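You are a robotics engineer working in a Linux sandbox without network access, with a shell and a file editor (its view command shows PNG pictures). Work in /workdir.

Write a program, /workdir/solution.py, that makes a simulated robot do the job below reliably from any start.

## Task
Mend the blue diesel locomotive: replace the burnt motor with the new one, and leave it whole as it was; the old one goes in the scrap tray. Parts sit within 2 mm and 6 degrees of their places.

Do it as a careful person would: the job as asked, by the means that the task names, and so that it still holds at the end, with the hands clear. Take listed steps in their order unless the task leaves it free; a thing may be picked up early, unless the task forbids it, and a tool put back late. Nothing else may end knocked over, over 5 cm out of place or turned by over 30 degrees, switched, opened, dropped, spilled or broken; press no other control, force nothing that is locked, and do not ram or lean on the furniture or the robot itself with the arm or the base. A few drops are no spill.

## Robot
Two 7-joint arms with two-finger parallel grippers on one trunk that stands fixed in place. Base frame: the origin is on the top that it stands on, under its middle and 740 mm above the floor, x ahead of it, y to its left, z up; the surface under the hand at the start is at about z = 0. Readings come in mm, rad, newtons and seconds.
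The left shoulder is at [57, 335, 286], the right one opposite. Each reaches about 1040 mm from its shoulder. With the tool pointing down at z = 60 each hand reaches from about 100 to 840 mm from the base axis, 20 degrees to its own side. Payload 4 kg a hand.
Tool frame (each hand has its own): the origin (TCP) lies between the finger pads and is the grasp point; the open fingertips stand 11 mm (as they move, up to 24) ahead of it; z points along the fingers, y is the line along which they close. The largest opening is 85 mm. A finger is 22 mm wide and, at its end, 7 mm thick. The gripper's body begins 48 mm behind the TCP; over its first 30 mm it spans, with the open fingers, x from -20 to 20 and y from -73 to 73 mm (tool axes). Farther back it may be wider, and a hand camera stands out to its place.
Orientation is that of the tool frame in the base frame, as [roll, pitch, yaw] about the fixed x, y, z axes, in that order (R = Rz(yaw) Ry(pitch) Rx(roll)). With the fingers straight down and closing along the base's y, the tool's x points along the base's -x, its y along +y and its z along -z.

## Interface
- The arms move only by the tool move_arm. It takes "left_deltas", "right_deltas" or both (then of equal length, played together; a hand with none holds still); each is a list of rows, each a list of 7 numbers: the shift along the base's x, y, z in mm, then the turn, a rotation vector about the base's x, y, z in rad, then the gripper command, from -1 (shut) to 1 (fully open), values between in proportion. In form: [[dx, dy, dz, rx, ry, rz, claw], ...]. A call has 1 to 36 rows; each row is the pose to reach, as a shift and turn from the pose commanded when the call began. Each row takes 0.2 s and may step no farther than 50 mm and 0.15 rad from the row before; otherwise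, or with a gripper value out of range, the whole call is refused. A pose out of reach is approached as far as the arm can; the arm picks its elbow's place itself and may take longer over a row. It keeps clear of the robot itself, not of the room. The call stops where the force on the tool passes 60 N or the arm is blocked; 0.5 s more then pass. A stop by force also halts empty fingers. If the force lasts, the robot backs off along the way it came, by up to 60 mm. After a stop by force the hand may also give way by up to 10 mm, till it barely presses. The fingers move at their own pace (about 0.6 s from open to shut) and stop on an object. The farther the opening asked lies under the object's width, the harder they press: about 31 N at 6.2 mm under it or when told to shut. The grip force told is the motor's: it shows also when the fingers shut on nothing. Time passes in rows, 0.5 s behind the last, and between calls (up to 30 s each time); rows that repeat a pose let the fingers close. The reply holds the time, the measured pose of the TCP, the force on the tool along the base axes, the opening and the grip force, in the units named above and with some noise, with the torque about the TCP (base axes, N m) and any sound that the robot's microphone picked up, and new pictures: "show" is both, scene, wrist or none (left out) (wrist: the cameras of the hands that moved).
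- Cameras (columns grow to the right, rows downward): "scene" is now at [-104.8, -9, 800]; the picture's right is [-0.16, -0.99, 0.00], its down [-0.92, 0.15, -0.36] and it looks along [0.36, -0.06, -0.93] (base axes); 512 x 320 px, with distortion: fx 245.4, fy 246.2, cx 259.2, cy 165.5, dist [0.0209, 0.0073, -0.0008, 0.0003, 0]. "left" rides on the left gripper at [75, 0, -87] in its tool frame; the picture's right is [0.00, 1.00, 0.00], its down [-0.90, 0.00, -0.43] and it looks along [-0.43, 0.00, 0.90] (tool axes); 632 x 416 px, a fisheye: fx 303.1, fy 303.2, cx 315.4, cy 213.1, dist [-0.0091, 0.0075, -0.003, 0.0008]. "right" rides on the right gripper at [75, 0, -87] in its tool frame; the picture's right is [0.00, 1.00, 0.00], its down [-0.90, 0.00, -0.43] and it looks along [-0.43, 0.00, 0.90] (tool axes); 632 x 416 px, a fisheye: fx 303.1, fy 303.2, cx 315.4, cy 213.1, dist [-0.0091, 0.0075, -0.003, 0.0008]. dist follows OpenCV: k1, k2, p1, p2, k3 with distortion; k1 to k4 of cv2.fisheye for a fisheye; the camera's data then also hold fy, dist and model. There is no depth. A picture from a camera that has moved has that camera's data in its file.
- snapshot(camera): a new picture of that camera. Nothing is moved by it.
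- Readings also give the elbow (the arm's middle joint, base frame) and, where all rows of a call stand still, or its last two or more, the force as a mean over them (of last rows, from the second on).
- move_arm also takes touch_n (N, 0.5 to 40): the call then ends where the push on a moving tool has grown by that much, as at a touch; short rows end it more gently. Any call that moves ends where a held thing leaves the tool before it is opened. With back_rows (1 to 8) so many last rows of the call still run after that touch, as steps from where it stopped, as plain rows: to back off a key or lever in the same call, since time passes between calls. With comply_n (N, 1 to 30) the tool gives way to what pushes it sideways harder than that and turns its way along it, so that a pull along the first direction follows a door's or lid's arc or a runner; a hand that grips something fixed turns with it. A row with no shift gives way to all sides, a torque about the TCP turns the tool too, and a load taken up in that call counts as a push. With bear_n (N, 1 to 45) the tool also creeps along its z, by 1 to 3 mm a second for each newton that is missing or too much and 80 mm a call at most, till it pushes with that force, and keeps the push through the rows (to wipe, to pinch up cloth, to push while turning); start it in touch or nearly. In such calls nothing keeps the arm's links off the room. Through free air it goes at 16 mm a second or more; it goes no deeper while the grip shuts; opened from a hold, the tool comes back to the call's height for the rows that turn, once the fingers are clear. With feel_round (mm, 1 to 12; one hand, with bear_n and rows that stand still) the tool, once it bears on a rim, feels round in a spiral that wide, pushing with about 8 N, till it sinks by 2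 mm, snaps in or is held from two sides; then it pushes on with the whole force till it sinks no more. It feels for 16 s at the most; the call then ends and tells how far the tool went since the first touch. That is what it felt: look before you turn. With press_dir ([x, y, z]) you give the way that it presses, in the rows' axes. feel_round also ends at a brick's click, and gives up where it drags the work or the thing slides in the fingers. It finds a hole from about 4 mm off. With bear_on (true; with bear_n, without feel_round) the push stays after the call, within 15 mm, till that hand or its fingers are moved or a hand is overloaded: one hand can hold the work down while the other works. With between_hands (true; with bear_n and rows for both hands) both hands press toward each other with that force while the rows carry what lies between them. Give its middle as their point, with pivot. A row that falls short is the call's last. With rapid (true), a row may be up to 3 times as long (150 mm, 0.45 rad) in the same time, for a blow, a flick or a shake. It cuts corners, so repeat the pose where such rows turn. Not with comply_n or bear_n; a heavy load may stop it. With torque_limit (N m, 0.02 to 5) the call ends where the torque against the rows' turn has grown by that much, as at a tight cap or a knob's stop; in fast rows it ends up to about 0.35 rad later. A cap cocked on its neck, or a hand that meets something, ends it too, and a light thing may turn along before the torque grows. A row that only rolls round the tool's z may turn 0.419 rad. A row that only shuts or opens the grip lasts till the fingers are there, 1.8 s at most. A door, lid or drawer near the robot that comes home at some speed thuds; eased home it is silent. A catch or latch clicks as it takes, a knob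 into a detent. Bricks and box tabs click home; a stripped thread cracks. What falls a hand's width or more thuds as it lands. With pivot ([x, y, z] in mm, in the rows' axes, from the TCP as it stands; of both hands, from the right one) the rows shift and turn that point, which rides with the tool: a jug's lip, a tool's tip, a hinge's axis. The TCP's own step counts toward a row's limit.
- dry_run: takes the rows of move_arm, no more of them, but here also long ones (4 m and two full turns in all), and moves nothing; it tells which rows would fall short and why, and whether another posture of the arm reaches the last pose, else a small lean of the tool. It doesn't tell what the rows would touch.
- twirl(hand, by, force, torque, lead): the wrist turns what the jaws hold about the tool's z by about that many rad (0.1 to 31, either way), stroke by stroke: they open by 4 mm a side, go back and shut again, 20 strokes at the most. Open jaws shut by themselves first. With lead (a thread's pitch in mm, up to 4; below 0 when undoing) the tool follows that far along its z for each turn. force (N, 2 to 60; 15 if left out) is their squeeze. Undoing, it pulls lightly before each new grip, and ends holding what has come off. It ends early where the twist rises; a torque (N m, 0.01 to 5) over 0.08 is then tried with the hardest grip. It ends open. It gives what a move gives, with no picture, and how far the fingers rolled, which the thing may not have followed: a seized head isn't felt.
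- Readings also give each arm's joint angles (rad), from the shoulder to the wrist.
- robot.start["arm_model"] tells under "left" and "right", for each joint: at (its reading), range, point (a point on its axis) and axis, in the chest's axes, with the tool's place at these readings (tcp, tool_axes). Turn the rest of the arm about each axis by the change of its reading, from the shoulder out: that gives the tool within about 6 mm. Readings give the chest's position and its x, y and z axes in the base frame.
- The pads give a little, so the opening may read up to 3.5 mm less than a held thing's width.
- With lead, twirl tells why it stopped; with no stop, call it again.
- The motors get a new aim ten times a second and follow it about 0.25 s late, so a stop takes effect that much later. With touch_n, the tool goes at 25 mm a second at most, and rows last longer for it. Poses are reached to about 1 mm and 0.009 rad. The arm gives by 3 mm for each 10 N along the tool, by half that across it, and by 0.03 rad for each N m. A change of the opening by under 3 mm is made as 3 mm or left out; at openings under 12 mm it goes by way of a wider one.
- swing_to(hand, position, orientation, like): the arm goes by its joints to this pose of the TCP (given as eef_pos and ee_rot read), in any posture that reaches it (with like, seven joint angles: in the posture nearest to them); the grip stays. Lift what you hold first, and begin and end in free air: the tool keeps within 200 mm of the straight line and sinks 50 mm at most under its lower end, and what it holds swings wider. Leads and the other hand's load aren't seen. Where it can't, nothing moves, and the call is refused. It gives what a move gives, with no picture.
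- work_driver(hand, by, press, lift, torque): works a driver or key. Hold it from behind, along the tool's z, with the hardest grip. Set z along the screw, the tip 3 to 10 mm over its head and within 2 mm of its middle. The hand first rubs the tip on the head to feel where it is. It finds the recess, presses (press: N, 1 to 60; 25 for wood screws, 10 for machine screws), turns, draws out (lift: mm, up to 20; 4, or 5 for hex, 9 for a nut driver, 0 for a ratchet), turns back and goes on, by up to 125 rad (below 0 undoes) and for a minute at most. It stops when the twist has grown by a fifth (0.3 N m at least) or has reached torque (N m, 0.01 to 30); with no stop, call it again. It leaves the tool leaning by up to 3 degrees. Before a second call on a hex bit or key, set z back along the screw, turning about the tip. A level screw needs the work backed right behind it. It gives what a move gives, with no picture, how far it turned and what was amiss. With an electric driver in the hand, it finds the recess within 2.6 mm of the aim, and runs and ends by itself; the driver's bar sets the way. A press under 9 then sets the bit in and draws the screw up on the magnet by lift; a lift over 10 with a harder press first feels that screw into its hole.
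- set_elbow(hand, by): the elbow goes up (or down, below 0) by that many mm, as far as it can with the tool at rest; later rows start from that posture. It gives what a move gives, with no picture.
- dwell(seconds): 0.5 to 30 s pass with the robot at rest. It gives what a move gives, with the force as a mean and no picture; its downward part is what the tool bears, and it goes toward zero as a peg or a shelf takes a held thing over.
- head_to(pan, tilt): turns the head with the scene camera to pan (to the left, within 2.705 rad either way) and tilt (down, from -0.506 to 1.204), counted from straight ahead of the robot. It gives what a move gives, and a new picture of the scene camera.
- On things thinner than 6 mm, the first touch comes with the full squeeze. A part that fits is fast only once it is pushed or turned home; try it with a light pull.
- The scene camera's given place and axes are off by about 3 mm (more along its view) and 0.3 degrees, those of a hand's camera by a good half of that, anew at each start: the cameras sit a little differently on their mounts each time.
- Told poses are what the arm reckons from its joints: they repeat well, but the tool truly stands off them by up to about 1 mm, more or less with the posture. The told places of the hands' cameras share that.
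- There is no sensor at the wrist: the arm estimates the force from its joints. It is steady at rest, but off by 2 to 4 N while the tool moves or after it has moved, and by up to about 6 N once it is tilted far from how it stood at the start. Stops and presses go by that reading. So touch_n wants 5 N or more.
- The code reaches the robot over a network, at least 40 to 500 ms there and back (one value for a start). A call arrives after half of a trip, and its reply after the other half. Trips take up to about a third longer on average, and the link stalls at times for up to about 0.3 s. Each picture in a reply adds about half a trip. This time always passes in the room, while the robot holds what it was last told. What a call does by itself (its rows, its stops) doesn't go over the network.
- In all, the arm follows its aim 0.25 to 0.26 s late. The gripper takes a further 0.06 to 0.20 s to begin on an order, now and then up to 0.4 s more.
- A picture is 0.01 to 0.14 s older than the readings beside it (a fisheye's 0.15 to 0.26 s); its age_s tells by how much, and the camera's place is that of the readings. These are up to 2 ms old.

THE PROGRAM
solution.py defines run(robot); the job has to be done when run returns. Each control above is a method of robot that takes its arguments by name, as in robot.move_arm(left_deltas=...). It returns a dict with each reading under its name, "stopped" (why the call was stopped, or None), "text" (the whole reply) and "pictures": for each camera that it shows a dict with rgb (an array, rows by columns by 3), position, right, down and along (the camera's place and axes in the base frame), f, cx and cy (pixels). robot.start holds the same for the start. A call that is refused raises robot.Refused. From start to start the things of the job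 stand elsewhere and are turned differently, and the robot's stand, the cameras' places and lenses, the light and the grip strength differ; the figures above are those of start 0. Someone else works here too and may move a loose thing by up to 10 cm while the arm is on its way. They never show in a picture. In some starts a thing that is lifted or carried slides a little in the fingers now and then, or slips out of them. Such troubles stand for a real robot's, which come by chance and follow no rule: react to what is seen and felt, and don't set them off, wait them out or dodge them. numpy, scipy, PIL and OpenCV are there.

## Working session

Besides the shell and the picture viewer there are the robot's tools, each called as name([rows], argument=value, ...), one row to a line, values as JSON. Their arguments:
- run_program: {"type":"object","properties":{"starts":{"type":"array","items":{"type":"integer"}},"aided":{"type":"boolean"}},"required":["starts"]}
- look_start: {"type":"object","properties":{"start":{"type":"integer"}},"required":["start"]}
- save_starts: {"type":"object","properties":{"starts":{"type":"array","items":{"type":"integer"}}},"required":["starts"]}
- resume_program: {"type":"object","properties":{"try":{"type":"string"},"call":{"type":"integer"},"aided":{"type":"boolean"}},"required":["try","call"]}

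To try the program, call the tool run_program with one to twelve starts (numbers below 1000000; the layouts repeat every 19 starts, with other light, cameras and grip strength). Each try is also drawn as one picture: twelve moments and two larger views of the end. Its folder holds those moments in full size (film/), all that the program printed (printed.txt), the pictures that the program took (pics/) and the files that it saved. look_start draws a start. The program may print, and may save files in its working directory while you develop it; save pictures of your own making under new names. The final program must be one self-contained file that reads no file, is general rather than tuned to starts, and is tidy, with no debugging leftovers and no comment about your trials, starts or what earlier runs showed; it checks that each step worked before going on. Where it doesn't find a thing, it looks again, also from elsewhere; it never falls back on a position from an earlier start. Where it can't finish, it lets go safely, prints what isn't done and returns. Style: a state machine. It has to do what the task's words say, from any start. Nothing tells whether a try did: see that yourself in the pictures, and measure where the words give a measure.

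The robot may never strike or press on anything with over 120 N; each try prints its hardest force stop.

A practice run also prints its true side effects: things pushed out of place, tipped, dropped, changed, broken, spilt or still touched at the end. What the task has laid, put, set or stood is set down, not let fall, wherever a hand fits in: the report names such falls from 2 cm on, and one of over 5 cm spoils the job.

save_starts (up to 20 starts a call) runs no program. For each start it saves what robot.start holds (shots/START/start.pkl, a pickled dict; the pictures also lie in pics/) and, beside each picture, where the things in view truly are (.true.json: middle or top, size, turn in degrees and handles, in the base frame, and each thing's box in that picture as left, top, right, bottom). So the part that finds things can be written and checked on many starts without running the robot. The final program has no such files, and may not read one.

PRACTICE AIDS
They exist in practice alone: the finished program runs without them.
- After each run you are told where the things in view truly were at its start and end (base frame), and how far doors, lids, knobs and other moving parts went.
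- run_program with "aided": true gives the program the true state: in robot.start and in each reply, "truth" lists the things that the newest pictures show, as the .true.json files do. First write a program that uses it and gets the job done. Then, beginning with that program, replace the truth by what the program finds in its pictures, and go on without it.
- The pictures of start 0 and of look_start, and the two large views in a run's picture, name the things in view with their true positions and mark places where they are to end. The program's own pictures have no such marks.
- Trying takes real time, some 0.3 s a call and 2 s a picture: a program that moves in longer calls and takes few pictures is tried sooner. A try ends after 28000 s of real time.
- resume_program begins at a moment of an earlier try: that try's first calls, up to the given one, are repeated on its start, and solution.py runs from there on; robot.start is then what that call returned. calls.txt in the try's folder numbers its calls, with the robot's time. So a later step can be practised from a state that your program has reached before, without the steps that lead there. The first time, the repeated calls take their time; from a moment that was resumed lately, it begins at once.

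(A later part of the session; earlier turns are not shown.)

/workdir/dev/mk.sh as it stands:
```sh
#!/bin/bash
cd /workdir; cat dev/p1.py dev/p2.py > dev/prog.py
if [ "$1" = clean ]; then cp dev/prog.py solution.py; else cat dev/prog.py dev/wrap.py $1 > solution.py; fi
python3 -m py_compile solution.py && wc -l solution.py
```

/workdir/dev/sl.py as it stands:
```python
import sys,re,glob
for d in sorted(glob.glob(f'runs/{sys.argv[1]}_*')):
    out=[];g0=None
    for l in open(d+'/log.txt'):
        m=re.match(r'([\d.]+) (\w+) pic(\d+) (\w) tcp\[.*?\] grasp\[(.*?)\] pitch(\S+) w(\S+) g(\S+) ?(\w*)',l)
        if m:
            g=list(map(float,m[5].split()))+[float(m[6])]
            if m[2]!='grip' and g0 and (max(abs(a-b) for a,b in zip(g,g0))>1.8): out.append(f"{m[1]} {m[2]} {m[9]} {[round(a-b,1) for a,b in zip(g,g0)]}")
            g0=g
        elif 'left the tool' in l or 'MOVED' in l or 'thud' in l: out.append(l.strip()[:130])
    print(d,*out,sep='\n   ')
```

run_program(starts=[74,75,76,77,78,79,80,82,83,85,87,90], aided=true)

```text
start 74: the program ran to its end; ended at 192 s after 103 calls; force stops 0; side effects: none; picture: runs/026_start74/film.png
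truly, at the start (base frame, mm): service stand middle [190.0, -21.0, 12.0], turned -100.0 degrees; new motor middle [313.0, -254.0, 12.0], turned -87.0 degrees; diesel chassis middle [190.0, -21.0, 33.0], turned -100.0 degrees; locomotive body middle [190.0, -21.0, 47.0], turned -100.0 degrees; diesel scrap top [363.0, 254.0, 4.0], turned -109.0 degrees; locomotive leaflet middle [560.0, 74.0, 133.0], turned -94.0 degrees; scrap tray middle [363.0, 254.0, 8.0], turned -109.0 degrees; spares tray middle [313.0, -254.0, 8.0], turned -87.0 degrees
truly, at the end (base frame, mm): service stand middle [190.0, -21.0, 12.0], turned -100.0 degrees; new motor middle [189.0, -21.0, 37.0], turned -100.0 degrees; diesel chassis middle [190.0, -21.0, 33.0], turned -100.0 degrees; locomotive body middle [190.0, -21.0, 47.0], turned -100.0 degrees; burnt motor middle [361.0, 261.0, 12.0], turned -111.0 degrees; diesel scrap top [363.0, 254.0, 4.0], turned -109.0 degrees; green t-shirt middle [315.0, 644.0, 34.0], its own corners (two of the hem, then the upper outer ends) [[293.0, 614.0, 1.0], [303.0, 672.0, 1.0], [283.0, 739.0, 1.0], [359.0, 594.0, 1.0]], the middle of its top edge [320.0, 679.0, 60.0], 18% lying open; red t-shirt middle [74.0, 666.0, 34.0], its own corners (two of the hem, then the upper outer ends) [[96.0, 696.0, 1.0], [87.0, 638.0, 1.0], [106.0, 571.0, 1.0], [31.0, 716.0, 1.0]], the middle of its top edge [70.0, 631.0, 60.0], 17% lying open; spares tray middle [313.0, -254.0, 8.0], turned -87.0 degrees
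left: 0 t 192.3

start 75: the program ran to its end; ended at 182 s after 101 calls; force stops 0; side effects: none; picture: runs/026_start75/film.png
truly, at the start (base frame, mm): service stand middle [226.0, 94.0, 12.0], turned -114.0 degrees; new motor middle [267.0, -188.0, 12.0], turned -83.0 degrees; diesel chassis middle [226.0, 94.0, 33.0], turned -114.0 degrees; locomotive body middle [226.0, 94.0, 47.0], turned -114.0 degrees; diesel scrap top [303.0, 325.0, 4.0], turned -75.0 degrees; locomotive leaflet middle [502.0, 28.0, 133.0], turned -94.0 degrees; scrap tray middle [303.0, 325.0, 8.0], turned -75.0 degrees; spares tray middle [267.0, -188.0, 8.0], turned -83.0 degrees
truly, at the end (base frame, mm): service stand middle [226.0, 94.0, 12.0], turned -114.0 degrees; new motor middle [226.0, 94.0, 37.0], turned -114.0 degrees; diesel chassis middle [226.0, 94.0, 33.0], turned -114.0 degrees; locomotive body middle [226.0, 94.0, 47.0], turned -114.0 degrees; burnt motor middle [302.0, 325.0, 12.0], turned -78.0 degrees; diesel scrap top [303.0, 325.0, 4.0], turned -75.0 degrees; green t-shirt middle [265.0, 744.0, 34.0], its own corners (two of the hem, then the upper outer ends) [[243.0, 714.0, 1.0], [252.0, 772.0, 1.0], [233.0, 839.0, 1.0], [308.0, 694.0, 1.0]], the middle of its top edge [269.0, 779.0, 60.0], 18% lying open; red t-shirt middle [24.0, 766.0, 34.0], its own corners (two of the hem, then the upper outer ends) [[46.0, 796.0, 1.0], [37.0, 738.0, 1.0], [56.0, 671.0, 1.0], [-19.0, 816.0, 1.0]], the middle of its top edge [20.0, 731.0, 60.0], 17% lying open; scrap tray middle [303.0, 325.0, 8.0], turned -75.0 degrees
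left: 0 t 181.6

start 76: the program ran to its end; ended at 185 s after 102 calls; force stops 0; side effects: none; picture: runs/026_start76/film.png
truly, at the start (base frame, mm): service stand middle [251.0, 31.0, 12.0], turned -134.0 degrees; new motor middle [312.0, -281.0, 12.0], turned -76.0 degrees; diesel chassis middle [251.0, 31.0, 33.0], turned -134.0 degrees; locomotive body middle [251.0, 31.0, 47.0], turned -134.0 degrees; diesel scrap top [280.0, 245.0, 4.0], turned -103.0 degrees; locomotive leaflet middle [572.0, -53.0, 133.0], turned -82.0 degrees; spares tray middle [312.0, -281.0, 8.0], turned -76.0 degrees; scrap tray middle [280.0, 245.0, 8.0], turned -103.0 degrees
truly, at the end (base frame, mm): service stand middle [250.0, 31.0, 12.0], turned -134.0 degrees; new motor middle [250.0, 31.0, 37.0], turned -134.0 degrees; diesel chassis middle [250.0, 31.0, 33.0], turned -134.0 degrees; locomotive body middle [250.0, 31.0, 47.0], turned -134.0 degrees; burnt motor middle [286.0, 247.0, 12.0], turned -102.0 degrees; diesel scrap top [280.0, 245.0, 4.0], turned -103.0 degrees; green t-shirt middle [315.0, 644.0, 34.0], its own corners (two of the hem, then the upper outer ends) [[293.0, 614.0, 1.0], [303.0, 672.0, 1.0], [283.0, 739.0, 1.0], [359.0, 594.0, 1.0]], the middle of its top edge [320.0, 679.0, 60.0], 18% lying open; red t-shirt middle [74.0, 666.0, 34.0], its own corners (two of the hem, then the upper outer ends) [[96.0, 696.0, 1.0], [87.0, 638.0, 1.0], [106.0, 571.0, 1.0], [31.0, 716.0, 1.0]], the middle of its top edge [70.0, 631.0, 60.0], 17% lying open; spares tray middle [312.0, -281.0, 8.0], turned -76.0 degrees
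left: 0 t 185.3

start 77: the program ran to its end; ended at 194 s after 102 calls; force stops 0; side effects: none; picture: runs/026_start77/film.png
truly, at the start (base frame, mm): service stand middle [210.0, 1.0, 12.0], turned -35.0 degrees; new motor middle [322.0, -270.0, 12.0], turned -84.0 degrees; diesel chassis middle [210.0, 1.0, 33.0], turned -35.0 degrees; locomotive body middle [210.0, 1.0, 47.0], turned -35.0 degrees; diesel scrap top [325.0, 299.0, 4.0], turned -87.0 degrees; locomotive leaflet middle [548.0, 27.0, 133.0], turned -91.0 degrees; scrap tray middle [325.0, 299.0, 8.0], turned -87.0 degrees; spares tray middle [322.0, -270.0, 8.0], turned -84.0 degrees
truly, at the end (base frame, mm): service stand middle [209.0, 1.0, 12.0], turned -35.0 degrees; new motor middle [209.0, 1.0, 37.0], turned -35.0 degrees; diesel chassis middle [209.0, 1.0, 33.0], turned -35.0 degrees; locomotive body middle [209.0, 1.0, 47.0], turned -35.0 degrees; burnt motor middle [324.0, 306.0, 12.0], turned -87.0 degrees; diesel scrap top [325.0, 299.0, 4.0], turned -87.0 degrees; green t-shirt middle [315.0, 644.0, 34.0], its own corners (two of the hem, then the upper outer ends) [[293.0, 614.0, 1.0], [303.0, 672.0, 1.0], [283.0, 739.0, 1.0], [359.0, 594.0, 1.0]], the middle of its top edge [320.0, 679.0, 60.0], 18% lying open; red t-shirt middle [74.0, 666.0, 34.0], its own corners (two of the hem, then the upper outer ends) [[96.0, 696.0, 1.0], [87.0, 638.0, 1.0], [106.0, 571.0, 1.0], [31.0, 716.0, 1.0]], the middle of its top edge [70.0, 631.0, 60.0], 17% lying open; scrap tray middle [325.0, 299.0, 8.0], turned -87.0 degrees; spares tray middle [322.0, -270.0, 8.0], turned -84.0 degrees
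left: 0 t 194.2

start 78: the program ran to its end; ended at 203 s after 102 calls; force stops 0; side effects: none; picture: runs/026_start78/film.png
truly, at the start (base frame, mm): service stand middle [358.0, -46.0, 12.0], turned -98.0 degrees; new motor middle [316.0, -337.0, 12.0], turned -78.0 degrees; diesel chassis middle [358.0, -46.0, 33.0], turned -98.0 degrees; locomotive body middle [358.0, -46.0, 47.0], turned -98.0 degrees; diesel scrap top [367.0, 191.0, 4.0], turned -103.0 degrees; scrap tray middle [367.0, 191.0, 8.0], turned -103.0 degrees; locomotive leaflet middle [542.0, -120.0, 133.0], turned -86.0 degrees; spares tray middle [316.0, -337.0, 8.0], turned -78.0 degrees
truly, at the end (base frame, mm): service stand middle [358.0, -46.0, 12.0], turned -98.0 degrees; new motor middle [358.0, -45.0, 37.0], turned -98.0 degrees; diesel chassis middle [358.0, -46.0, 33.0], turned -98.0 degrees; locomotive body middle [358.0, -46.0, 47.0], turned -98.0 degrees; burnt motor middle [364.0, 193.0, 12.0], turned -102.0 degrees; diesel scrap top [368.0, 192.0, 4.0], turned -103.0 degrees; green t-shirt middle [315.0, 594.0, 34.0], its own corners (two of the hem, then the upper outer ends) [[293.0, 564.0, 1.0], [303.0, 622.0, 1.0], [283.0, 689.0, 1.0], [359.0, 544.0, 1.0]], the middle of its top edge [320.0, 629.0, 60.0], 18% lying open; red t-shirt middle [74.0, 616.0, 34.0], its own corners (two of the hem, then the upper outer ends) [[96.0, 646.0, 1.0], [87.0, 588.0, 1.0], [106.0, 521.0, 1.0], [31.0, 666.0, 1.0]], the middle of its top edge [70.0, 581.0, 60.0], 17% lying open; spares tray middle [316.0, -337.0, 8.0], turned -78.0 degrees
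left: 0 t 203.2

start 79: the program ran to its end; ended at 218 s after 118 calls; force stops 0; side effects: none; picture: runs/026_start79/film.png
truly, at the start (base frame, mm): service stand middle [266.0, -56.0, 12.0], turned -104.0 degrees; new motor middle [268.0, -347.0, 12.0], turned -74.0 degrees; diesel chassis middle [266.0, -56.0, 33.0], turned -104.0 degrees; locomotive body middle [266.0, -56.0, 47.0], turned -104.0 degrees; diesel scrap top [265.0, 217.0, 4.0], turned -62.0 degrees; locomotive leaflet middle [519.0, -33.0, 133.0], turned -104.0 degrees; spares tray middle [268.0, -347.0, 8.0], turned -74.0 degrees; scrap tray middle [265.0, 217.0, 8.0], turned -62.0 degrees
truly, at the end (base frame, mm): service stand middle [266.0, -56.0, 12.0], turned -104.0 degrees; new motor middle [266.0, -55.0, 37.0], turned -104.0 degrees; diesel chassis middle [266.0, -56.0, 33.0], turned -104.0 degrees; locomotive body middle [266.0, -56.0, 47.0], turned -104.0 degrees; burnt motor middle [264.0, 218.0, 12.0], turned -62.0 degrees; diesel scrap top [265.0, 217.0, 4.0], turned -62.0 degrees; green t-shirt middle [265.0, 594.0, 34.0], its own corners (two of the hem, then the upper outer ends) [[243.0, 564.0, 1.0], [253.0, 622.0, 1.0], [233.0, 689.0, 1.0], [309.0, 544.0, 1.0]], the middle of its top edge [270.0, 629.0, 60.0], 18% lying open; red t-shirt middle [24.0, 616.0, 34.0], its own corners (two of the hem, then the upper outer ends) [[46.0, 646.0, 1.0], [37.0, 588.0, 1.0], [56.0, 521.0, 1.0], [-19.0, 666.0, 1.0]], the middle of its top edge [20.0, 581.0, 60.0], 17% lying open; spares tray middle [269.0, -347.0, 8.0], turned -74.0 degrees
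left: 0 t 218.0

start 80: the program ran to its end; ended at 188 s after 106 calls; force stops 0; side effects: none; picture: runs/026_start80/film.png
truly, at the start (base frame, mm): service stand middle [269.0, 7.0, 12.0], turned -99.0 degrees; new motor middle [311.0, -250.0, 12.0], turned -93.0 degrees; diesel chassis middle [269.0, 7.0, 33.0], turned -99.0 degrees; locomotive body middle [269.0, 7.0, 47.0], turned -99.0 degrees; diesel scrap top [280.0, 240.0, 4.0], turned -95.0 degrees; locomotive leaflet middle [507.0, 14.0, 133.0], turned -97.0 degrees; scrap tray middle [280.0, 240.0, 8.0], turned -95.0 degrees; spares tray middle [311.0, -250.0, 8.0], turned -93.0 degrees
truly, at the end (base frame, mm): service stand middle [269.0, 7.0, 12.0], turned -99.0 degrees; new motor middle [269.0, 7.0, 37.0], turned -99.0 degrees; diesel chassis middle [269.0, 7.0, 33.0], turned -99.0 degrees; locomotive body middle [269.0, 7.0, 47.0], turned -99.0 degrees; burnt motor middle [285.0, 248.0, 12.0], turned -96.0 degrees; diesel scrap top [280.0, 240.0, 4.0], turned -95.0 degrees; green t-shirt middle [315.0, 644.0, 34.0], its own corners (two of the hem, then the upper outer ends) [[293.0, 614.0, 1.0], [303.0, 672.0, 1.0], [283.0, 739.0, 1.0], [359.0, 594.0, 1.0]], the middle of its top edge [320.0, 679.0, 60.0], 18% lying open; red t-shirt middle [74.0, 666.0, 34.0], its own corners (two of the hem, then the upper outer ends) [[96.0, 696.0, 1.0], [87.0, 638.0, 1.0], [106.0, 571.0, 1.0], [31.0, 716.0, 1.0]], the middle of its top edge [70.0, 631.0, 60.0], 17% lying open
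left: 0 t 187.7

start 82: the program ran to its end; ended at 208 s after 100 calls; force stops 0; side effects: none; picture: runs/026_start82/film.png
truly, at the start (base frame, mm): service stand middle [248.0, 21.0, 12.0], turned -128.0 degrees; new motor middle [318.0, -287.0, 12.0], turned -76.0 degrees; diesel chassis middle [248.0, 21.0, 33.0], turned -128.0 degrees; locomotive body middle [248.0, 21.0, 47.0], turned -128.0 degrees; diesel scrap top [313.0, 261.0, 4.0], turned -94.0 degrees; locomotive leaflet middle [567.0, 47.0, 133.0], turned -76.0 degrees; scrap tray middle [313.0, 261.0, 8.0], turned -94.0 degrees; spares tray middle [318.0, -287.0, 8.0], turned -76.0 degrees
truly, at the end (base frame, mm): service stand middle [248.0, 21.0, 12.0], turned -128.0 degrees; new motor middle [248.0, 21.0, 37.0], turned -128.0 degrees; diesel chassis middle [248.0, 21.0, 33.0], turned -128.0 degrees; locomotive body middle [248.0, 21.0, 47.0], turned -128.0 degrees; burnt motor middle [319.0, 263.0, 12.0], turned -96.0 degrees; diesel scrap top [313.0, 261.0, 4.0], turned -94.0 degrees; green t-shirt middle [315.0, 644.0, 34.0], its own corners (two of the hem, then the upper outer ends) [[293.0, 614.0, 1.0], [303.0, 672.0, 1.0], [283.0, 739.0, 1.0], [359.0, 594.0, 1.0]], the middle of its top edge [320.0, 679.0, 60.0], 18% lying open; red t-shirt middle [74.0, 666.0, 34.0], its own corners (two of the hem, then the upper outer ends) [[96.0, 696.0, 1.0], [87.0, 638.0, 1.0], [106.0, 571.0, 1.0], [31.0, 716.0, 1.0]], the middle of its top edge [70.0, 631.0, 60.0], 17% lying open; spares tray middle [318.0, -287.0, 8.0], turned -76.0 degrees; scrap tray middle [313.0, 261.0, 8.0], turned -94.0 degrees
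left: 0 t 208.2

start 83: the program ran to its end; ended at 208 s after 106 calls; force stops 0; side effects: none; picture: runs/026_start83/film.png
truly, at the start (base frame, mm): service stand middle [321.0, -9.0, 12.0], turned -94.0 degrees; new motor middle [270.0, -250.0, 12.0], turned -90.0 degrees; diesel chassis middle [321.0, -9.0, 33.0], turned -94.0 degrees; locomotive body middle [321.0, -9.0, 47.0], turned -94.0 degrees; diesel scrap top [310.0, 233.0, 4.0], turned -94.0 degrees; locomotive leaflet middle [520.0, 14.0, 133.0], turned -100.0 degrees; scrap tray middle [310.0, 233.0, 8.0], turned -94.0 degrees; spares tray middle [270.0, -250.0, 8.0], turned -90.0 degrees
truly, at the end (base frame, mm): service stand middle [321.0, -9.0, 12.0], turned -94.0 degrees; new motor middle [321.0, -9.0, 37.0], turned -94.0 degrees; diesel chassis middle [321.0, -9.0, 33.0], turned -94.0 degrees; circuit board middle [321.0, -9.0, 52.0], turned -94.0 degrees; locomotive body middle [321.0, -9.0, 47.0], turned -94.0 degrees; burnt motor middle [313.0, 236.0, 12.0], turned -96.0 degrees; diesel scrap top [310.0, 234.0, 4.0], turned -94.0 degrees; green t-shirt middle [265.0, 644.0, 34.0], its own corners (two of the hem, then the upper outer ends) [[243.0, 614.0, 1.0], [253.0, 672.0, 1.0], [233.0, 739.0, 1.0], [309.0, 594.0, 1.0]], the middle of its top edge [270.0, 679.0, 60.0], 18% lying open; red t-shirt middle [24.0, 666.0, 34.0], its own corners (two of the hem, then the upper outer ends) [[46.0, 696.0, 1.0], [37.0, 638.0, 1.0], [56.0, 571.0, 1.0], [-19.0, 716.0, 1.0]], the middle of its top edge [20.0, 631.0, 60.0], 17% lying open; spares tray middle [270.0, -250.0, 8.0], turned -90.0 degrees
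left: 0 t 208.3

start 85: the program ran to its end; ended at 226 s after 102 calls; force stops 0; side effects: none; picture: runs/026_start85/film.png
truly, at the start (base frame, mm): service stand middle [289.0, 19.0, 12.0], turned -142.0 degrees; new motor middle [317.0, -255.0, 12.0], turned -91.0 degrees; diesel chassis middle [289.0, 19.0, 33.0], turned -142.0 degrees; locomotive body middle [289.0, 19.0, 47.0], turned -142.0 degrees; diesel scrap top [317.0, 278.0, 4.0], turned -80.0 degrees; locomotive leaflet middle [569.0, 14.0, 133.0], turned -93.0 degrees; spares tray middle [317.0, -255.0, 8.0], turned -91.0 degrees; scrap tray middle [317.0, 278.0, 8.0], turned -80.0 degrees
truly, at the end (base frame, mm): service stand middle [289.0, 19.0, 12.0], turned -142.0 degrees; new motor middle [289.0, 19.0, 37.0], turned -142.0 degrees; diesel chassis middle [289.0, 19.0, 33.0], turned -142.0 degrees; locomotive body middle [289.0, 19.0, 47.0], turned -142.0 degrees; burnt motor middle [316.0, 276.0, 12.0], turned -78.0 degrees; diesel scrap top [317.0, 278.0, 4.0], turned -80.0 degrees; green t-shirt middle [315.0, 644.0, 34.0], its own corners (two of the hem, then the upper outer ends) [[293.0, 614.0, 1.0], [303.0, 672.0, 1.0], [283.0, 739.0, 1.0], [359.0, 594.0, 1.0]], the middle of its top edge [320.0, 679.0, 60.0], 18% lying open; red t-shirt middle [74.0, 666.0, 34.0], its own corners (two of the hem, then the upper outer ends) [[96.0, 696.0, 1.0], [87.0, 638.0, 1.0], [106.0, 571.0, 1.0], [31.0, 716.0, 1.0]], the middle of its top edge [70.0, 631.0, 60.0], 17% lying open; scrap tray middle [317.0, 278.0, 8.0], turned -80.0 degrees; spares tray middle [317.0, -255.0, 8.0], turned -91.0 degrees
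left: 0 t 225.8

start 87: the program ran to its end; ended at 226 s after 114 calls; force stops 0; side effects: none; picture: runs/026_start87/film.png
truly, at the start (base frame, mm): service stand middle [290.0, 0.0, 12.0], turned -72.0 degrees; new motor middle [266.0, -246.0, 12.0], turned -97.0 degrees; diesel chassis middle [290.0, 0.0, 33.0], turned -72.0 degrees; locomotive body middle [290.0, 0.0, 47.0], turned -72.0 degrees; diesel scrap top [215.0, 241.0, 4.0], turned -97.0 degrees; locomotive leaflet middle [509.0, 8.0, 133.0], turned -81.0 degrees; spares tray middle [266.0, -246.0, 8.0], turned -97.0 degrees; scrap tray middle [215.0, 241.0, 8.0], turned -97.0 degrees
truly, at the end (base frame, mm): service stand middle [290.0, 0.0, 12.0], turned -72.0 degrees; new motor middle [290.0, 0.0, 37.0], turned -72.0 degrees; diesel chassis middle [290.0, 0.0, 33.0], turned -72.0 degrees; circuit board middle [290.0, 0.0, 52.0], turned -72.0 degrees; locomotive body middle [290.0, 0.0, 47.0], turned -72.0 degrees; burnt motor middle [224.0, 237.0, 12.0], turned -96.0 degrees; diesel scrap top [215.0, 241.0, 4.0], turned -97.0 degrees; green t-shirt middle [265.0, 644.0, 34.0], its own corners (two of the hem, then the upper outer ends) [[243.0, 614.0, 1.0], [253.0, 672.0, 1.0], [233.0, 739.0, 1.0], [309.0, 594.0, 1.0]], the middle of its top edge [270.0, 679.0, 60.0], 18% lying open; red t-shirt middle [25.0, 666.0, 34.0], its own corners (two of the hem, then the upper outer ends) [[47.0, 696.0, 1.0], [37.0, 638.0, 1.0], [57.0, 571.0, 1.0], [-19.0, 716.0, 1.0]], the middle of its top edge [20.0, 631.0, 60.0], 17% lying open; spares tray middle [266.0, -246.0, 8.0], turned -97.0 degrees
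left: 0 t 225.8

start 90: the program ran to its end; ended at 210 s after 104 calls; force stops 0; side effects: none; picture: runs/026_start90/film.png
truly, at the start (base frame, mm): service stand middle [320.0, 12.0, 12.0], turned -81.0 degrees; new motor middle [322.0, -257.0, 12.0], turned -87.0 degrees; diesel chassis middle [320.0, 12.0, 33.0], turned -81.0 degrees; locomotive body middle [320.0, 12.0, 47.0], turned -81.0 degrees; diesel scrap top [308.0, 237.0, 4.0], turned -98.0 degrees; locomotive leaflet middle [552.0, 117.0, 133.0], turned -108.0 degrees; spares tray middle [322.0, -257.0, 8.0], turned -87.0 degrees; scrap tray middle [308.0, 237.0, 8.0], turned -98.0 degrees
truly, at the end (base frame, mm): service stand middle [320.0, 12.0, 12.0], turned -81.0 degrees; diesel chassis middle [320.0, 12.0, 33.0], turned -81.0 degrees; locomotive body middle [320.0, 12.0, 47.0], turned -81.0 degrees; burnt motor middle [304.0, 241.0, 12.0], turned -96.0 degrees; diesel scrap top [308.0, 237.0, 4.0], turned -98.0 degrees; green t-shirt middle [315.0, 644.0, 34.0], its own corners (two of the hem, then the upper outer ends) [[293.0, 614.0, 1.0], [303.0, 672.0, 1.0], [283.0, 739.0, 1.0], [359.0, 594.0, 1.0]], the middle of its top edge [320.0, 679.0, 60.0], 18% lying open; red t-shirt middle [74.0, 666.0, 34.0], its own corners (two of the hem, then the upper outer ends) [[96.0, 696.0, 1.0], [87.0, 638.0, 1.0], [106.0, 571.0, 1.0], [31.0, 716.0, 1.0]], the middle of its top edge [70.0, 631.0, 60.0], 17% lying open; spares tray middle [322.0, -257.0, 8.0], turned -87.0 degrees
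left: 0 t 210.2
```

```bash
cd /workdir; python3 dev/sl.py 026 | cut -c1-130 | grep -v "^runs" ; grep -H "out of reach\|leant\|blocked\|hardest" runs/026*/log.txt | cut -c1-200 | head -5; grep -H "DETOUR\|weak" runs/026*/log.txt | cut -c10-170 | head -40; grep -c " off " runs/026*/log.txt | cut -c15- | tr '\n' ' '
```

```text
   164.9 lift body [0.2, 0.4, 7.0, -0.1]
   165.2 lift body [0.0, 0.2, 11.2, 0.0]
   38.5 lift body [0.8, 0.2, 16.4, -0.2]
   144.4 insert new [-0.2, 0.1, 2.0, 0.2]
   194.4 lift body [0.1, 0.1, 6.8, 0.1]
start74/log.txt:      weak fit CHASSIS_LOOK 0.64 pic29 [189.2 -21.6  -0.3]
start75/log.txt:      weak fit CHASSIS_LOOK 0.61 pic29 [226.7  95.6  -1.2]
start76/log.txt:      weak fit CHASSIS_LOOK 0.6 pic29 [248.5  28.7  -0.8]
start77/log.txt:      weak fit CHASSIS_LOOK 0.62 pic29 [209.1   1.4  -0.7]
start78/log.txt:      weak fit BURNT_LOOK 0.79 pic13 [357.2 -44.6  29.3]
start78/log.txt:      weak fit BURNT_LOOK 0.79 pic14 [357.5 -45.6  28. ]
start78/log.txt:      weak fit CHASSIS_LOOK 0.63 pic29 [357.4 -44.7  -0.1]
start79/log.txt:103.9 find pic19 r tcp[ 281.2 -342.9  129.9] new motor:err[-1.8  0.8 -1.2  0.4] DETOUR
start79/log.txt:109.8 grip pic20 r tcp[ 269.5 -349.4   34.7] grasp[-2.8  0.  31. ] pitch14.1 w20.1 g18.1 new motor:err[-2.4 -0.4 -0.   0.3] DETOUR
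start79/log.txt:112.7 lift pic21 r tcp[ 269.8 -350.1   58.9] grasp[-2.6  0.3 31. ] pitch14.1 w20.1 g17.8 new motor:err[-1.9 -0.   0.3  0.3] DETOUR
start79/log.txt:115.7 carry_aside pic22 r tcp[ 374.3 -284.5   58.3] grasp[-2.6  0.3 31. ] pitch14.1 w20.1 g18.1 new motor:err[-2.6 -0.3 -0.3  0.3] DETOUR
start79/log.txt:121.2 set_down pic22 r tcp[ 376.  -290.3   54. ]  DETOUR
start79/log.txt:      weak fit CHASSIS_LOOK 0.66 pic35 [265.6 -54.7  -0.3]
start80/log.txt:      weak fit CHASSIS_LOOK 0.63 pic29 [268.4   5.5  -1. ]
start82/log.txt:      weak fit CHASSIS_LOOK 0.63 pic29 [245.8  18.1  -0.8]
start83/log.txt:      weak fit CHASSIS_LOOK 0.61 pic31 [320.3  -7.7   0.1]
start85/log.txt:      weak fit CHASSIS_LOOK 0.62 pic29 [290.   19.4   0.6]
start87/log.txt:      weak fit CHASSIS_LOOK 0.6 pic31 [290.7   0.6  -0.4]
start90/log.txt:      weak fit CHASSIS_LOOK 0.6 pic29 [320.1  10.2  -0.8]
74/log.txt:22 75/log.txt:21 76/log.txt:19 77/log.txt:22 78/log.txt:22 79/log.txt:22 80/log.txt:25 82/log.txt:20 83/log.txt:20 85/log.txt:22 87/log.txt:25 90/log.txt:20 
```

```bash
cd /workdir; cp dev/p1.py dev/p1_026.py; cp dev/p2.py dev/p2_026.py; dev/mk.sh clean; grep -n "open(\|truth\|pickle\|import " solution.py; tail -n 4 solution.py
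```

```text
1195 solution.py
7:import cv2
8:import numpy as np
9:from scipy.spatial.transform import Rotation


def run(robot):
    Repair(robot).run()
```

run_program(starts=[200,201,202,203,204,205,206,207,208,209,210,211])

```text
start 200: the program ran to its end; ended at 231 s after 103 calls; force stops 0; side effects: none; picture: runs/027_start200/film.png
truly, at the start (base frame, mm): service stand middle [216.0, 54.0, 12.0], turned -109.0 degrees; new motor middle [220.0, -200.0, 12.0], turned -90.0 degrees; diesel chassis middle [216.0, 54.0, 33.0], turned -109.0 degrees; locomotive body middle [216.0, 54.0, 47.0], turned -109.0 degrees; diesel scrap top [270.0, 299.0, 4.0], turned -95.0 degrees; locomotive leaflet middle [456.0, 23.0, 133.0], turned -92.0 degrees; scrap tray middle [270.0, 299.0, 8.0], turned -95.0 degrees; spares tray middle [220.0, -200.0, 8.0], turned -90.0 degrees
truly, at the end (base frame, mm): service stand middle [216.0, 54.0, 12.0], turned -109.0 degrees; diesel chassis middle [216.0, 54.0, 33.0], turned -109.0 degrees; circuit board middle [216.0, 54.0, 52.0], turned -108.0 degrees; locomotive body middle [216.0, 54.0, 47.0], turned -109.0 degrees; burnt motor middle [270.0, 299.0, 12.0], turned -96.0 degrees; diesel scrap top [271.0, 300.0, 4.0], turned -95.0 degrees; green t-shirt middle [215.0, 694.0, 34.0], its own corners (two of the hem, then the upper outer ends) [[193.0, 664.0, 1.0], [203.0, 722.0, 1.0], [183.0, 789.0, 1.0], [258.0, 644.0, 1.0]], the middle of its top edge [219.0, 729.0, 60.0], 18% lying open; red t-shirt middle [-26.0, 716.0, 34.0], its own corners (two of the hem, then the upper outer ends) [[-4.0, 746.0, 1.0], [-13.0, 688.0, 1.0], [6.0, 621.0, 1.0], [-69.0, 766.0, 1.0]], the middle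 of its top edge [-30.0, 681.0, 60.0], 17% lying open; scrap tray middle [271.0, 300.0, 8.0], turned -95.0 degrees
The body is aside.
The circuit board is aside.
The burnt motor is in the scrap tray.
The new motor is in its place.
The circuit board is in its place.
The body is in its place.
The locomotive is mended.

start 201: the program ran to its end; ended at 215 s after 105 calls; force stops 0; side effects: none; picture: runs/027_start201/film.png
truly, at the start (base frame, mm): service stand middle [290.0, 0.0, 12.0], turned -72.0 degrees; new motor middle [266.0, -246.0, 12.0], turned -97.0 degrees; diesel chassis middle [290.0, 0.0, 33.0], turned -72.0 degrees; locomotive body middle [290.0, 0.0, 47.0], turned -72.0 degrees; diesel scrap top [215.0, 241.0, 4.0], turned -97.0 degrees; locomotive leaflet middle [509.0, 8.0, 133.0], turned -81.0 degrees; spares tray middle [266.0, -246.0, 8.0], turned -97.0 degrees; scrap tray middle [215.0, 241.0, 8.0], turned -97.0 degrees
truly, at the end (base frame, mm): service stand middle [290.0, 0.0, 12.0], turned -72.0 degrees; new motor middle [291.0, 1.0, 37.0], turned -72.0 degrees; diesel chassis middle [290.0, 0.0, 33.0], turned -72.0 degrees; locomotive body middle [290.0, 0.0, 47.0], turned -72.0 degrees; burnt motor middle [216.0, 241.0, 12.0], turned -96.0 degrees; diesel scrap top [215.0, 241.0, 4.0], turned -97.0 degrees; green t-shirt middle [265.0, 644.0, 34.0], its own corners (two of the hem, then the upper outer ends) [[243.0, 614.0, 1.0], [253.0, 672.0, 1.0], [233.0, 739.0, 1.0], [309.0, 594.0, 1.0]], the middle of its top edge [270.0, 679.0, 60.0], 18% lying open; red t-shirt middle [24.0, 666.0, 34.0], its own corners (two of the hem, then the upper outer ends) [[46.0, 696.0, 1.0], [37.0, 638.0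, 1.0], [56.0, 571.0, 1.0], [-19.0, 716.0, 1.0]], the middle of its top edge [20.0, 631.0, 60.0], 17% lying open; spares tray middle [266.0, -246.0, 8.0], turned -97.0 degrees
The body is aside.
The circuit board is aside.
The burnt motor is in the scrap tray.
The new motor is in its place.
The circuit board is in its place.
The body is in its place.
The locomotive is mended.

start 202: the program ran to its end; ended at 211 s after 102 calls; force stops 0; side effects: none; picture: runs/027_start202/film.png
truly, at the start (base frame, mm): service stand middle [143.0, 64.0, 12.0], turned -109.0 degrees; new motor middle [211.0, -198.0, 12.0], turned -91.0 degrees; diesel chassis middle [143.0, 64.0, 33.0], turned -109.0 degrees; locomotive body middle [143.0, 64.0, 47.0], turned -109.0 degrees; diesel scrap top [213.0, 317.0, 4.0], turned -93.0 degrees; locomotive leaflet middle [411.0, 83.0, 133.0], turned -86.0 degrees; spares tray middle [211.0, -198.0, 8.0], turned -91.0 degrees; scrap tray middle [213.0, 317.0, 8.0], turned -93.0 degrees; green t-shirt middle [215.0, 694.0, 34.0], its own corners (two of the hem, then the upper outer ends) [[193.0, 664.0, 1.0], [203.0, 722.0, 1.0], [183.0, 789.0, 1.0], [259.0, 644.0, 1.0]], the middle of its top edge [220.0, 729.0, 60.0], 18% lying open
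truly, at the end (base frame, mm): service stand middle [143.0, 64.0, 12.0], turned -109.0 degrees; diesel chassis middle [143.0, 64.0, 33.0], turned -109.0 degrees; locomotive body middle [143.0, 64.0, 47.0], turned -109.0 degrees; burnt motor middle [217.0, 321.0, 12.0], turned -96.0 degrees; diesel scrap top [213.0, 317.0, 4.0], turned -93.0 degrees; green t-shirt middle [215.0, 694.0, 34.0], its own corners (two of the hem, then the upper outer ends) [[193.0, 664.0, 1.0], [203.0, 722.0, 1.0], [183.0, 789.0, 1.0], [259.0, 644.0, 1.0]], the middle of its top edge [220.0, 729.0, 60.0], 18% lying open; red t-shirt middle [-25.0, 716.0, 34.0], its own corners (two of the hem, then the upper outer ends) [[-3.0, 746.0, 1.0], [-13.0, 688.0, 1.0], [7.0, 621.0, 1.0], [-69.0, 766.0, 1.0]], the middle of its top edge [-30.0, 681.0, 60.0], 17% lying open; scrap tray middle [213.0, 317.0, 8.0], turned -93.0 degrees
The body is aside.
The circuit board is aside.
The burnt motor is in the scrap tray.
The new motor is in its place.
The circuit board is in its place.
The body is in its place.
The locomotive is mended.

start 203: the program ran to its end; ended at 211 s after 101 calls; force stops 0; side effects: none; picture: runs/027_start203/film.png
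truly, at the start (base frame, mm): service stand middle [186.0, 31.0, 12.0], turned -48.0 degrees; new motor middle [215.0, -253.0, 12.0], turned -67.0 degrees; diesel chassis middle [186.0, 31.0, 33.0], turned -48.0 degrees; locomotive body middle [186.0, 31.0, 47.0], turned -48.0 degrees; diesel scrap top [237.0, 280.0, 4.0], turned -100.0 degrees; locomotive leaflet middle [420.0, 60.0, 133.0], turned -91.0 degrees; scrap tray middle [237.0, 280.0, 8.0], turned -100.0 degrees; spares tray middle [215.0, -253.0, 8.0], turned -67.0 degrees
truly, at the end (base frame, mm): service stand middle [186.0, 31.0, 12.0], turned -48.0 degrees; locomotive body middle [186.0, 31.0, 47.0], turned -48.0 degrees; burnt motor middle [246.0, 290.0, 12.0], turned -102.0 degrees; diesel scrap top [237.0, 280.0, 4.0], turned -100.0 degrees; green t-shirt middle [215.0, 644.0, 34.0], its own corners (two of the hem, then the upper outer ends) [[193.0, 614.0, 1.0], [203.0, 672.0, 1.0], [183.0, 739.0, 1.0], [259.0, 594.0, 1.0]], the middle of its top edge [220.0, 679.0, 60.0], 18% lying open; red t-shirt middle [-25.0, 666.0, 34.0], its own corners (two of the hem, then the upper outer ends) [[-3.0, 696.0, 1.0], [-13.0, 638.0, 1.0], [7.0, 571.0, 1.0], [-69.0, 716.0, 1.0]], the middle of its top edge [-30.0, 631.0, 60.0], 17% lying open; scrap tray middle [237.0, 280.0, 8.0], turned -100.0 degrees; spares tray middle [215.0, -253.0, 8.0], turned -67.0 degrees
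The body is aside.
The circuit board is aside.
The burnt motor is in the scrap tray.
The new motor is in its place.
The circuit board is in its place.
The body is in its place.
The locomotive is mended.

start 204: the program ran to its end; ended at 232 s after 133 calls; force stops 0; side effects: none; picture: runs/027_start204/film.png
truly, at the start (base frame, mm): service stand middle [320.0, 12.0, 12.0], turned -81.0 degrees; new motor middle [322.0, -257.0, 12.0], turned -87.0 degrees; diesel chassis middle [320.0, 12.0, 33.0], turned -81.0 degrees; locomotive body middle [320.0, 12.0, 47.0], turned -81.0 degrees; diesel scrap top [308.0, 237.0, 4.0], turned -98.0 degrees; locomotive leaflet middle [552.0, 117.0, 133.0], turned -108.0 degrees; spares tray middle [322.0, -257.0, 8.0], turned -87.0 degrees; scrap tray middle [308.0, 237.0, 8.0], turned -98.0 degrees
truly, at the end (base frame, mm): service stand middle [320.0, 12.0, 12.0], turned -81.0 degrees; new motor middle [321.0, 11.0, 37.0], turned -81.0 degrees; diesel chassis middle [320.0, 12.0, 33.0], turned -81.0 degrees; locomotive body middle [320.0, 12.0, 47.0], turned -81.0 degrees; burnt motor middle [312.0, 240.0, 12.0], turned -96.0 degrees; diesel scrap top [308.0, 237.0, 4.0], turned -98.0 degrees; green t-shirt middle [315.0, 644.0, 34.0], its own corners (two of the hem, then the upper outer ends) [[293.0, 614.0, 1.0], [303.0, 672.0, 1.0], [283.0, 739.0, 1.0], [359.0, 594.0, 1.0]], the middle of its top edge [320.0, 679.0, 60.0], 18% lying open; red t-shirt middle [74.0, 666.0, 34.0], its own corners (two of the hem, then the upper outer ends) [[96.0, 696.0, 1.0], [87.0, 638.0, 1.0], [106.0, 571.0, 1.0], [31.0, 716.0, 1.0]], the middle of its top edge [70.0, 631.0, 60.0], 17% lying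 open; spares tray middle [322.0, -257.0, 8.0], turned -87.0 degrees
The body is aside.
The circuit board is aside.
Setback: the burnt motor slipped out of the fingers.
Setback: the body leaves no room to take the burnt motor.
The body is aside.
The burnt motor is in the scrap tray.
The new motor is in its place.
The circuit board is in its place.
The body is in its place.
The locomotive is mended.

start 205: the program ran to its end; ended at 232 s after 101 calls; force stops 0; side effects: none; picture: runs/027_start205/film.png
truly, at the start (base frame, mm): service stand middle [262.0, 25.0, 12.0], turned -114.0 degrees; new motor middle [314.0, -290.0, 12.0], turned -84.0 degrees; diesel chassis middle [262.0, 25.0, 33.0], turned -114.0 degrees; locomotive body middle [262.0, 25.0, 47.0], turned -114.0 degrees; diesel scrap top [338.0, 271.0, 4.0], turned -93.0 degrees; locomotive leaflet middle [532.0, 130.0, 133.0], turned -86.0 degrees; scrap tray middle [338.0, 271.0, 8.0], turned -93.0 degrees; spares tray middle [314.0, -290.0, 8.0], turned -84.0 degrees
truly, at the end (base frame, mm): service stand middle [262.0, 25.0, 12.0], turned -114.0 degrees; new motor middle [262.0, 26.0, 37.0], turned -113.0 degrees; diesel chassis middle [262.0, 25.0, 33.0], turned -114.0 degrees; locomotive body middle [262.0, 25.0, 47.0], turned -113.0 degrees; burnt motor middle [345.0, 275.0, 12.0], turned -96.0 degrees; diesel scrap top [339.0, 271.0, 4.0], turned -93.0 degrees; green t-shirt middle [315.0, 644.0, 34.0], its own corners (two of the hem, then the upper outer ends) [[293.0, 614.0, 1.0], [303.0, 672.0, 1.0], [283.0, 739.0, 1.0], [359.0, 594.0, 1.0]], the middle of its top edge [320.0, 679.0, 60.0], 18% lying open; red t-shirt middle [74.0, 666.0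, 34.0], its own corners (two of the hem, then the upper outer ends) [[96.0, 696.0, 1.0], [87.0, 638.0, 1.0], [106.0, 571.0, 1.0], [31.0, 716.0, 1.0]], the middle of its top edge [70.0, 631.0, 60.0], 17% lying open; spares tray middle [314.0, -290.0, 8.0], turned -84.0 degrees; scrap tray middle [339.0, 271.0, 8.0], turned -93.0 degrees
The body is aside.
The circuit board is aside.
The burnt motor is in the scrap tray.
The new motor is in its place.
The circuit board is in its place.
The body is in its place.
The locomotive is mended.

start 206: the program ran to its end; ended at 224 s after 114 calls; force stops 0; side effects: none; picture: runs/027_start206/film.png
truly, at the start (base frame, mm): service stand middle [302.0, 118.0, 12.0], turned -76.0 degrees; new motor middle [319.0, -148.0, 12.0], turned -87.0 degrees; diesel chassis middle [302.0, 118.0, 33.0], turned -76.0 degrees; locomotive body middle [302.0, 118.0, 47.0], turned -76.0 degrees; diesel scrap top [327.0, 347.0, 4.0], turned -97.0 degrees; locomotive leaflet middle [523.0, 109.0, 133.0], turned -89.0 degrees; spares tray middle [319.0, -148.0, 8.0], turned -87.0 degrees; scrap tray middle [327.0, 347.0, 8.0], turned -97.0 degrees
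truly, at the end (base frame, mm): service stand middle [302.0, 118.0, 12.0], turned -76.0 degrees; diesel chassis middle [302.0, 118.0, 33.0], turned -76.0 degrees; locomotive body middle [302.0, 118.0, 47.0], turned -77.0 degrees; burnt motor middle [324.0, 350.0, 12.0], turned -96.0 degrees; diesel scrap top [327.0, 347.0, 4.0], turned -97.0 degrees; green t-shirt middle [315.0, 744.0, 34.0], its own corners (two of the hem, then the upper outer ends) [[293.0, 714.0, 1.0], [302.0, 772.0, 1.0], [283.0, 839.0, 1.0], [358.0, 694.0, 1.0]], the middle of its top edge [319.0, 779.0, 60.0], 18% lying open; red t-shirt middle [74.0, 766.0, 34.0], its own corners (two of the hem, then the upper outer ends) [[96.0, 796.0, 1.0], [87.0, 738.0, 1.0], [106.0, 671.0, 1.0], [31.0, 816.0, 1.0]], the middle of its top edge [70.0, 731.0, 60.0], 17% lying open; scrap tray middle [327.0, 347.0, 8.0], turned -97.0 degrees
The body is aside.
The circuit board is aside.
Setback: the burnt motor slipped out of the fingers.
The burnt motor is in the scrap tray.
The new motor is in its place.
The circuit board is in its place.
The body is in its place.
The locomotive is mended.

start 207: the program ran to its end; ended at 195 s after 97 calls; force stops 0; side effects: none; picture: runs/027_start207/film.png
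truly, at the start (base frame, mm): service stand middle [190.0, -22.0, 12.0], turned -100.0 degrees; new motor middle [312.0, -254.0, 12.0], turned -87.0 degrees; diesel chassis middle [190.0, -22.0, 33.0], turned -100.0 degrees; locomotive body middle [190.0, -22.0, 47.0], turned -100.0 degrees; diesel scrap top [363.0, 254.0, 4.0], turned -109.0 degrees; locomotive leaflet middle [560.0, 74.0, 133.0], turned -94.0 degrees; spares tray middle [312.0, -254.0, 8.0], turned -87.0 degrees; scrap tray middle [363.0, 254.0, 8.0], turned -109.0 degrees
truly, at the end (base frame, mm): service stand middle [190.0, -21.0, 12.0], turned -100.0 degrees; new motor middle [190.0, -21.0, 37.0], turned -100.0 degrees; diesel chassis middle [190.0, -21.0, 33.0], turned -100.0 degrees; locomotive body middle [190.0, -21.0, 47.0], turned -100.0 degrees; burnt motor middle [370.0, 260.0, 12.0], turned -111.0 degrees; diesel scrap top [363.0, 254.0, 4.0], turned -109.0 degrees; green t-shirt middle [315.0, 644.0, 34.0], its own corners (two of the hem, then the upper outer ends) [[293.0, 614.0, 1.0], [303.0, 672.0, 1.0], [283.0, 739.0, 1.0], [359.0, 594.0, 1.0]], the middle of its top edge [320.0, 679.0, 60.0], 18% lying open; red t-shirt middle [75.0, 666.0, 34.0], its own corners (two of the hem, then the upper outer ends) [[97.0, 696.0, 1.0], [87.0, 638.0, 1.0], [107.0, 571.0, 1.0], [31.0, 716.0, 1.0]], the middle of its top edge [70.0, 631.0, 60.0], 17% lying open; spares tray middle [312.0, -254.0, 8.0], turned -87.0 degrees
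The body is aside.
The circuit board is aside.
The burnt motor is in the scrap tray.
The new motor is in its place.
The circuit board is in its place.
The body is in its place.
The locomotive is mended.

start 208: the program ran to its end; ended at 206 s after 105 calls; force stops 0; side effects: none; picture: runs/027_start208/film.png
truly, at the start (base frame, mm): service stand middle [226.0, 94.0, 12.0], turned -114.0 degrees; new motor middle [267.0, -188.0, 12.0], turned -83.0 degrees; diesel chassis middle [226.0, 94.0, 33.0], turned -114.0 degrees; locomotive body middle [226.0, 94.0, 47.0], turned -114.0 degrees; diesel scrap top [303.0, 325.0, 4.0], turned -75.0 degrees; locomotive leaflet middle [502.0, 28.0, 133.0], turned -94.0 degrees; spares tray middle [267.0, -188.0, 8.0], turned -83.0 degrees; scrap tray middle [303.0, 325.0, 8.0], turned -75.0 degrees; green t-shirt middle [265.0, 744.0, 34.0], its own corners (two of the hem, then the upper outer ends) [[243.0, 714.0, 1.0], [252.0, 772.0, 1.0], [233.0, 839.0, 1.0], [308.0, 694.0, 1.0]], the middle of its top edge [269.0, 779.0, 60.0], 18% lying open
truly, at the end (base frame, mm): service stand middle [226.0, 94.0, 12.0], turned -114.0 degrees; diesel chassis middle [226.0, 94.0, 33.0], turned -114.0 degrees; locomotive body middle [226.0, 94.0, 47.0], turned -114.0 degrees; burnt motor middle [303.0, 326.0, 12.0], turned -78.0 degrees; diesel scrap top [303.0, 325.0, 4.0], turned -75.0 degrees; green t-shirt middle [265.0, 744.0, 34.0], its own corners (two of the hem, then the upper outer ends) [[243.0, 714.0, 1.0], [252.0, 772.0, 1.0], [233.0, 839.0, 1.0], [308.0, 694.0, 1.0]], the middle of its top edge [269.0, 779.0, 60.0], 18% lying open; red t-shirt middle [24.0, 766.0, 34.0],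 its own corners (two of the hem, then the upper outer ends) [[46.0, 796.0, 1.0], [37.0, 738.0, 1.0], [56.0, 671.0, 1.0], [-19.0, 816.0, 1.0]], the middle of its top edge [20.0, 731.0, 60.0], 17% lying open; scrap tray middle [303.0, 325.0, 8.0], turned -75.0 degrees
The body is aside.
The circuit board is aside.
The burnt motor is in the scrap tray.
The new motor is in its place.
The circuit board is in its place.
The body is in its place.
The locomotive is mended.

start 209: the program ran to its end; ended at 202 s after 108 calls; force stops 0; side effects: none; picture: runs/027_start209/film.png
truly, at the start (base frame, mm): service stand middle [251.0, 31.0, 12.0], turned -134.0 degrees; new motor middle [312.0, -281.0, 12.0], turned -76.0 degrees; diesel chassis middle [251.0, 31.0, 33.0], turned -134.0 degrees; locomotive body middle [251.0, 31.0, 47.0], turned -134.0 degrees; diesel scrap top [280.0, 244.0, 4.0], turned -103.0 degrees; locomotive leaflet middle [572.0, -53.0, 133.0], turned -82.0 degrees; scrap tray middle [280.0, 244.0, 8.0], turned -103.0 degrees; spares tray middle [312.0, -281.0, 8.0], turned -76.0 degrees
truly, at the end (base frame, mm): service stand middle [251.0, 31.0, 12.0], turned -134.0 degrees; new motor middle [251.0, 31.0, 37.0], turned -134.0 degrees; diesel chassis middle [251.0, 31.0, 33.0], turned -134.0 degrees; locomotive body middle [251.0, 31.0, 47.0], turned -134.0 degrees; burnt motor middle [282.0, 249.0, 12.0], turned -102.0 degrees; diesel scrap top [280.0, 244.0, 4.0], turned -103.0 degrees; green t-shirt middle [315.0, 644.0, 34.0], its own corners (two of the hem, then the upper outer ends) [[293.0, 614.0, 1.0], [303.0, 672.0, 1.0], [283.0, 739.0, 1.0], [359.0, 594.0, 1.0]], the middle of its top edge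 [320.0, 679.0, 60.0], 18% lying open; red t-shirt middle [75.0, 666.0, 34.0], its own corners (two of the hem, then the upper outer ends) [[97.0, 696.0, 1.0], [87.0, 638.0, 1.0], [107.0, 571.0, 1.0], [31.0, 716.0, 1.0]], the middle of its top edge [70.0, 631.0, 60.0], 17% lying open; spares tray middle [312.0, -281.0, 8.0], turned -76.0 degrees
The body is aside.
The circuit board is aside.
The burnt motor is in the scrap tray.
The new motor is in its place.
The circuit board is in its place.
The body is in its place.
The locomotive is mended.

start 210: the program ran to its end; ended at 235 s after 109 calls; force stops 0; side effects: none; picture: runs/027_start210/film.png
truly, at the start (base frame, mm): service stand middle [210.0, 1.0, 12.0], turned -35.0 degrees; new motor middle [322.0, -270.0, 12.0], turned -84.0 degrees; diesel chassis middle [210.0, 1.0, 33.0], turned -35.0 degrees; locomotive body middle [210.0, 1.0, 47.0], turned -35.0 degrees; diesel scrap top [325.0, 299.0, 4.0], turned -87.0 degrees; locomotive leaflet middle [548.0, 27.0, 133.0], turned -91.0 degrees; spares tray middle [322.0, -270.0, 8.0], turned -84.0 degrees; scrap tray middle [325.0, 299.0, 8.0], turned -87.0 degrees
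truly, at the end (base frame, mm): service stand middle [209.0, 1.0, 12.0], turned -35.0 degrees; new motor middle [210.0, 2.0, 37.0], turned -35.0 degrees; diesel chassis middle [209.0, 1.0, 33.0], turned -35.0 degrees; locomotive body middle [209.0, 1.0, 47.0], turned -35.0 degrees; burnt motor middle [326.0, 303.0, 14.0], turned -87.0 degrees; diesel scrap top [326.0, 299.0, 4.0], turned -87.0 degrees; green t-shirt middle [315.0, 644.0, 34.0], its own corners (two of the hem, then the upper outer ends) [[293.0, 614.0, 1.0], [303.0, 672.0, 1.0], [283.0, 739.0, 1.0], [359.0, 594.0, 1.0]], the middle of its top edge [320.0, 679.0, 60.0], 18% lying open; red t-shirt middle [75.0, 666.0, 34.0], its own corners (two of the hem, then the upper outer ends) [[97.0, 696.0, 1.0], [87.0, 638.0, 1.0], [107.0, 571.0, 1.0], [31.0, 716.0, 1.0]], the middle of its top edge [70.0, 631.0, 60.0], 17% lying open; scrap tray middle [326.0, 299.0, 8.0], turned -87.0 degrees; spares tray middle [322.0, -270.0, 8.0], turned -84.0 degrees
The body is aside.
The circuit board is aside.
Setback: the burnt motor slipped out of the fingers.
The burnt motor is in the scrap tray.
The new motor is in its place.
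The circuit board is in its place.
The body is in its place.
The locomotive is mended.

start 211: the program ran to its end; ended at 198 s after 104 calls; force stops 0; side effects: none; picture: runs/027_start211/film.png
truly, at the start (base frame, mm): service stand middle [358.0, -46.0, 12.0], turned -98.0 degrees; new motor middle [316.0, -337.0, 12.0], turned -78.0 degrees; diesel chassis middle [358.0, -46.0, 33.0], turned -98.0 degrees; locomotive body middle [358.0, -46.0, 47.0], turned -98.0 degrees; diesel scrap top [368.0, 191.0, 4.0], turned -103.0 degrees; locomotive leaflet middle [542.0, -120.0, 133.0], turned -86.0 degrees; spares tray middle [316.0, -337.0, 8.0], turned -78.0 degrees; scrap tray middle [368.0, 191.0, 8.0], turned -103.0 degrees
truly, at the end (base frame, mm): service stand middle [358.0, -46.0, 12.0], turned -98.0 degrees; new motor middle [358.0, -45.0, 37.0], turned -97.0 degrees; diesel chassis middle [358.0, -46.0, 33.0], turned -98.0 degrees; locomotive body middle [358.0, -46.0, 47.0], turned -98.0 degrees; burnt motor middle [373.0, 191.0, 12.0], turned -102.0 degrees; diesel scrap top [368.0, 191.0, 4.0], turned -103.0 degrees; green t-shirt middle [315.0, 594.0, 34.0], its own corners (two of the hem, then the upper outer ends) [[293.0, 564.0, 1.0], [303.0, 622.0, 1.0], [283.0, 689.0, 1.0], [359.0, 544.0, 1.0]], the middle of its top edge [320.0, 629.0, 60.0], 18% lying open; red t-shirt middle [75.0, 616.0, 34.0], its own corners (two of the hem, then the upper outer ends) [[97.0, 646.0, 1.0], [87.0, 588.0, 1.0], [107.0, 521.0, 1.0], [31.0, 666.0, 1.0]], the middle of its top edge [70.0, 581.0, 60.0], 17% lying open; spares tray middle [316.0, -337.0, 8.0], turned -78.0 degrees
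The body is aside.
The circuit board is aside.
The burnt motor is in the scrap tray.
The new motor is in its place.
The circuit board is in its place.
The body is in its place.
The locomotive is mended.
```

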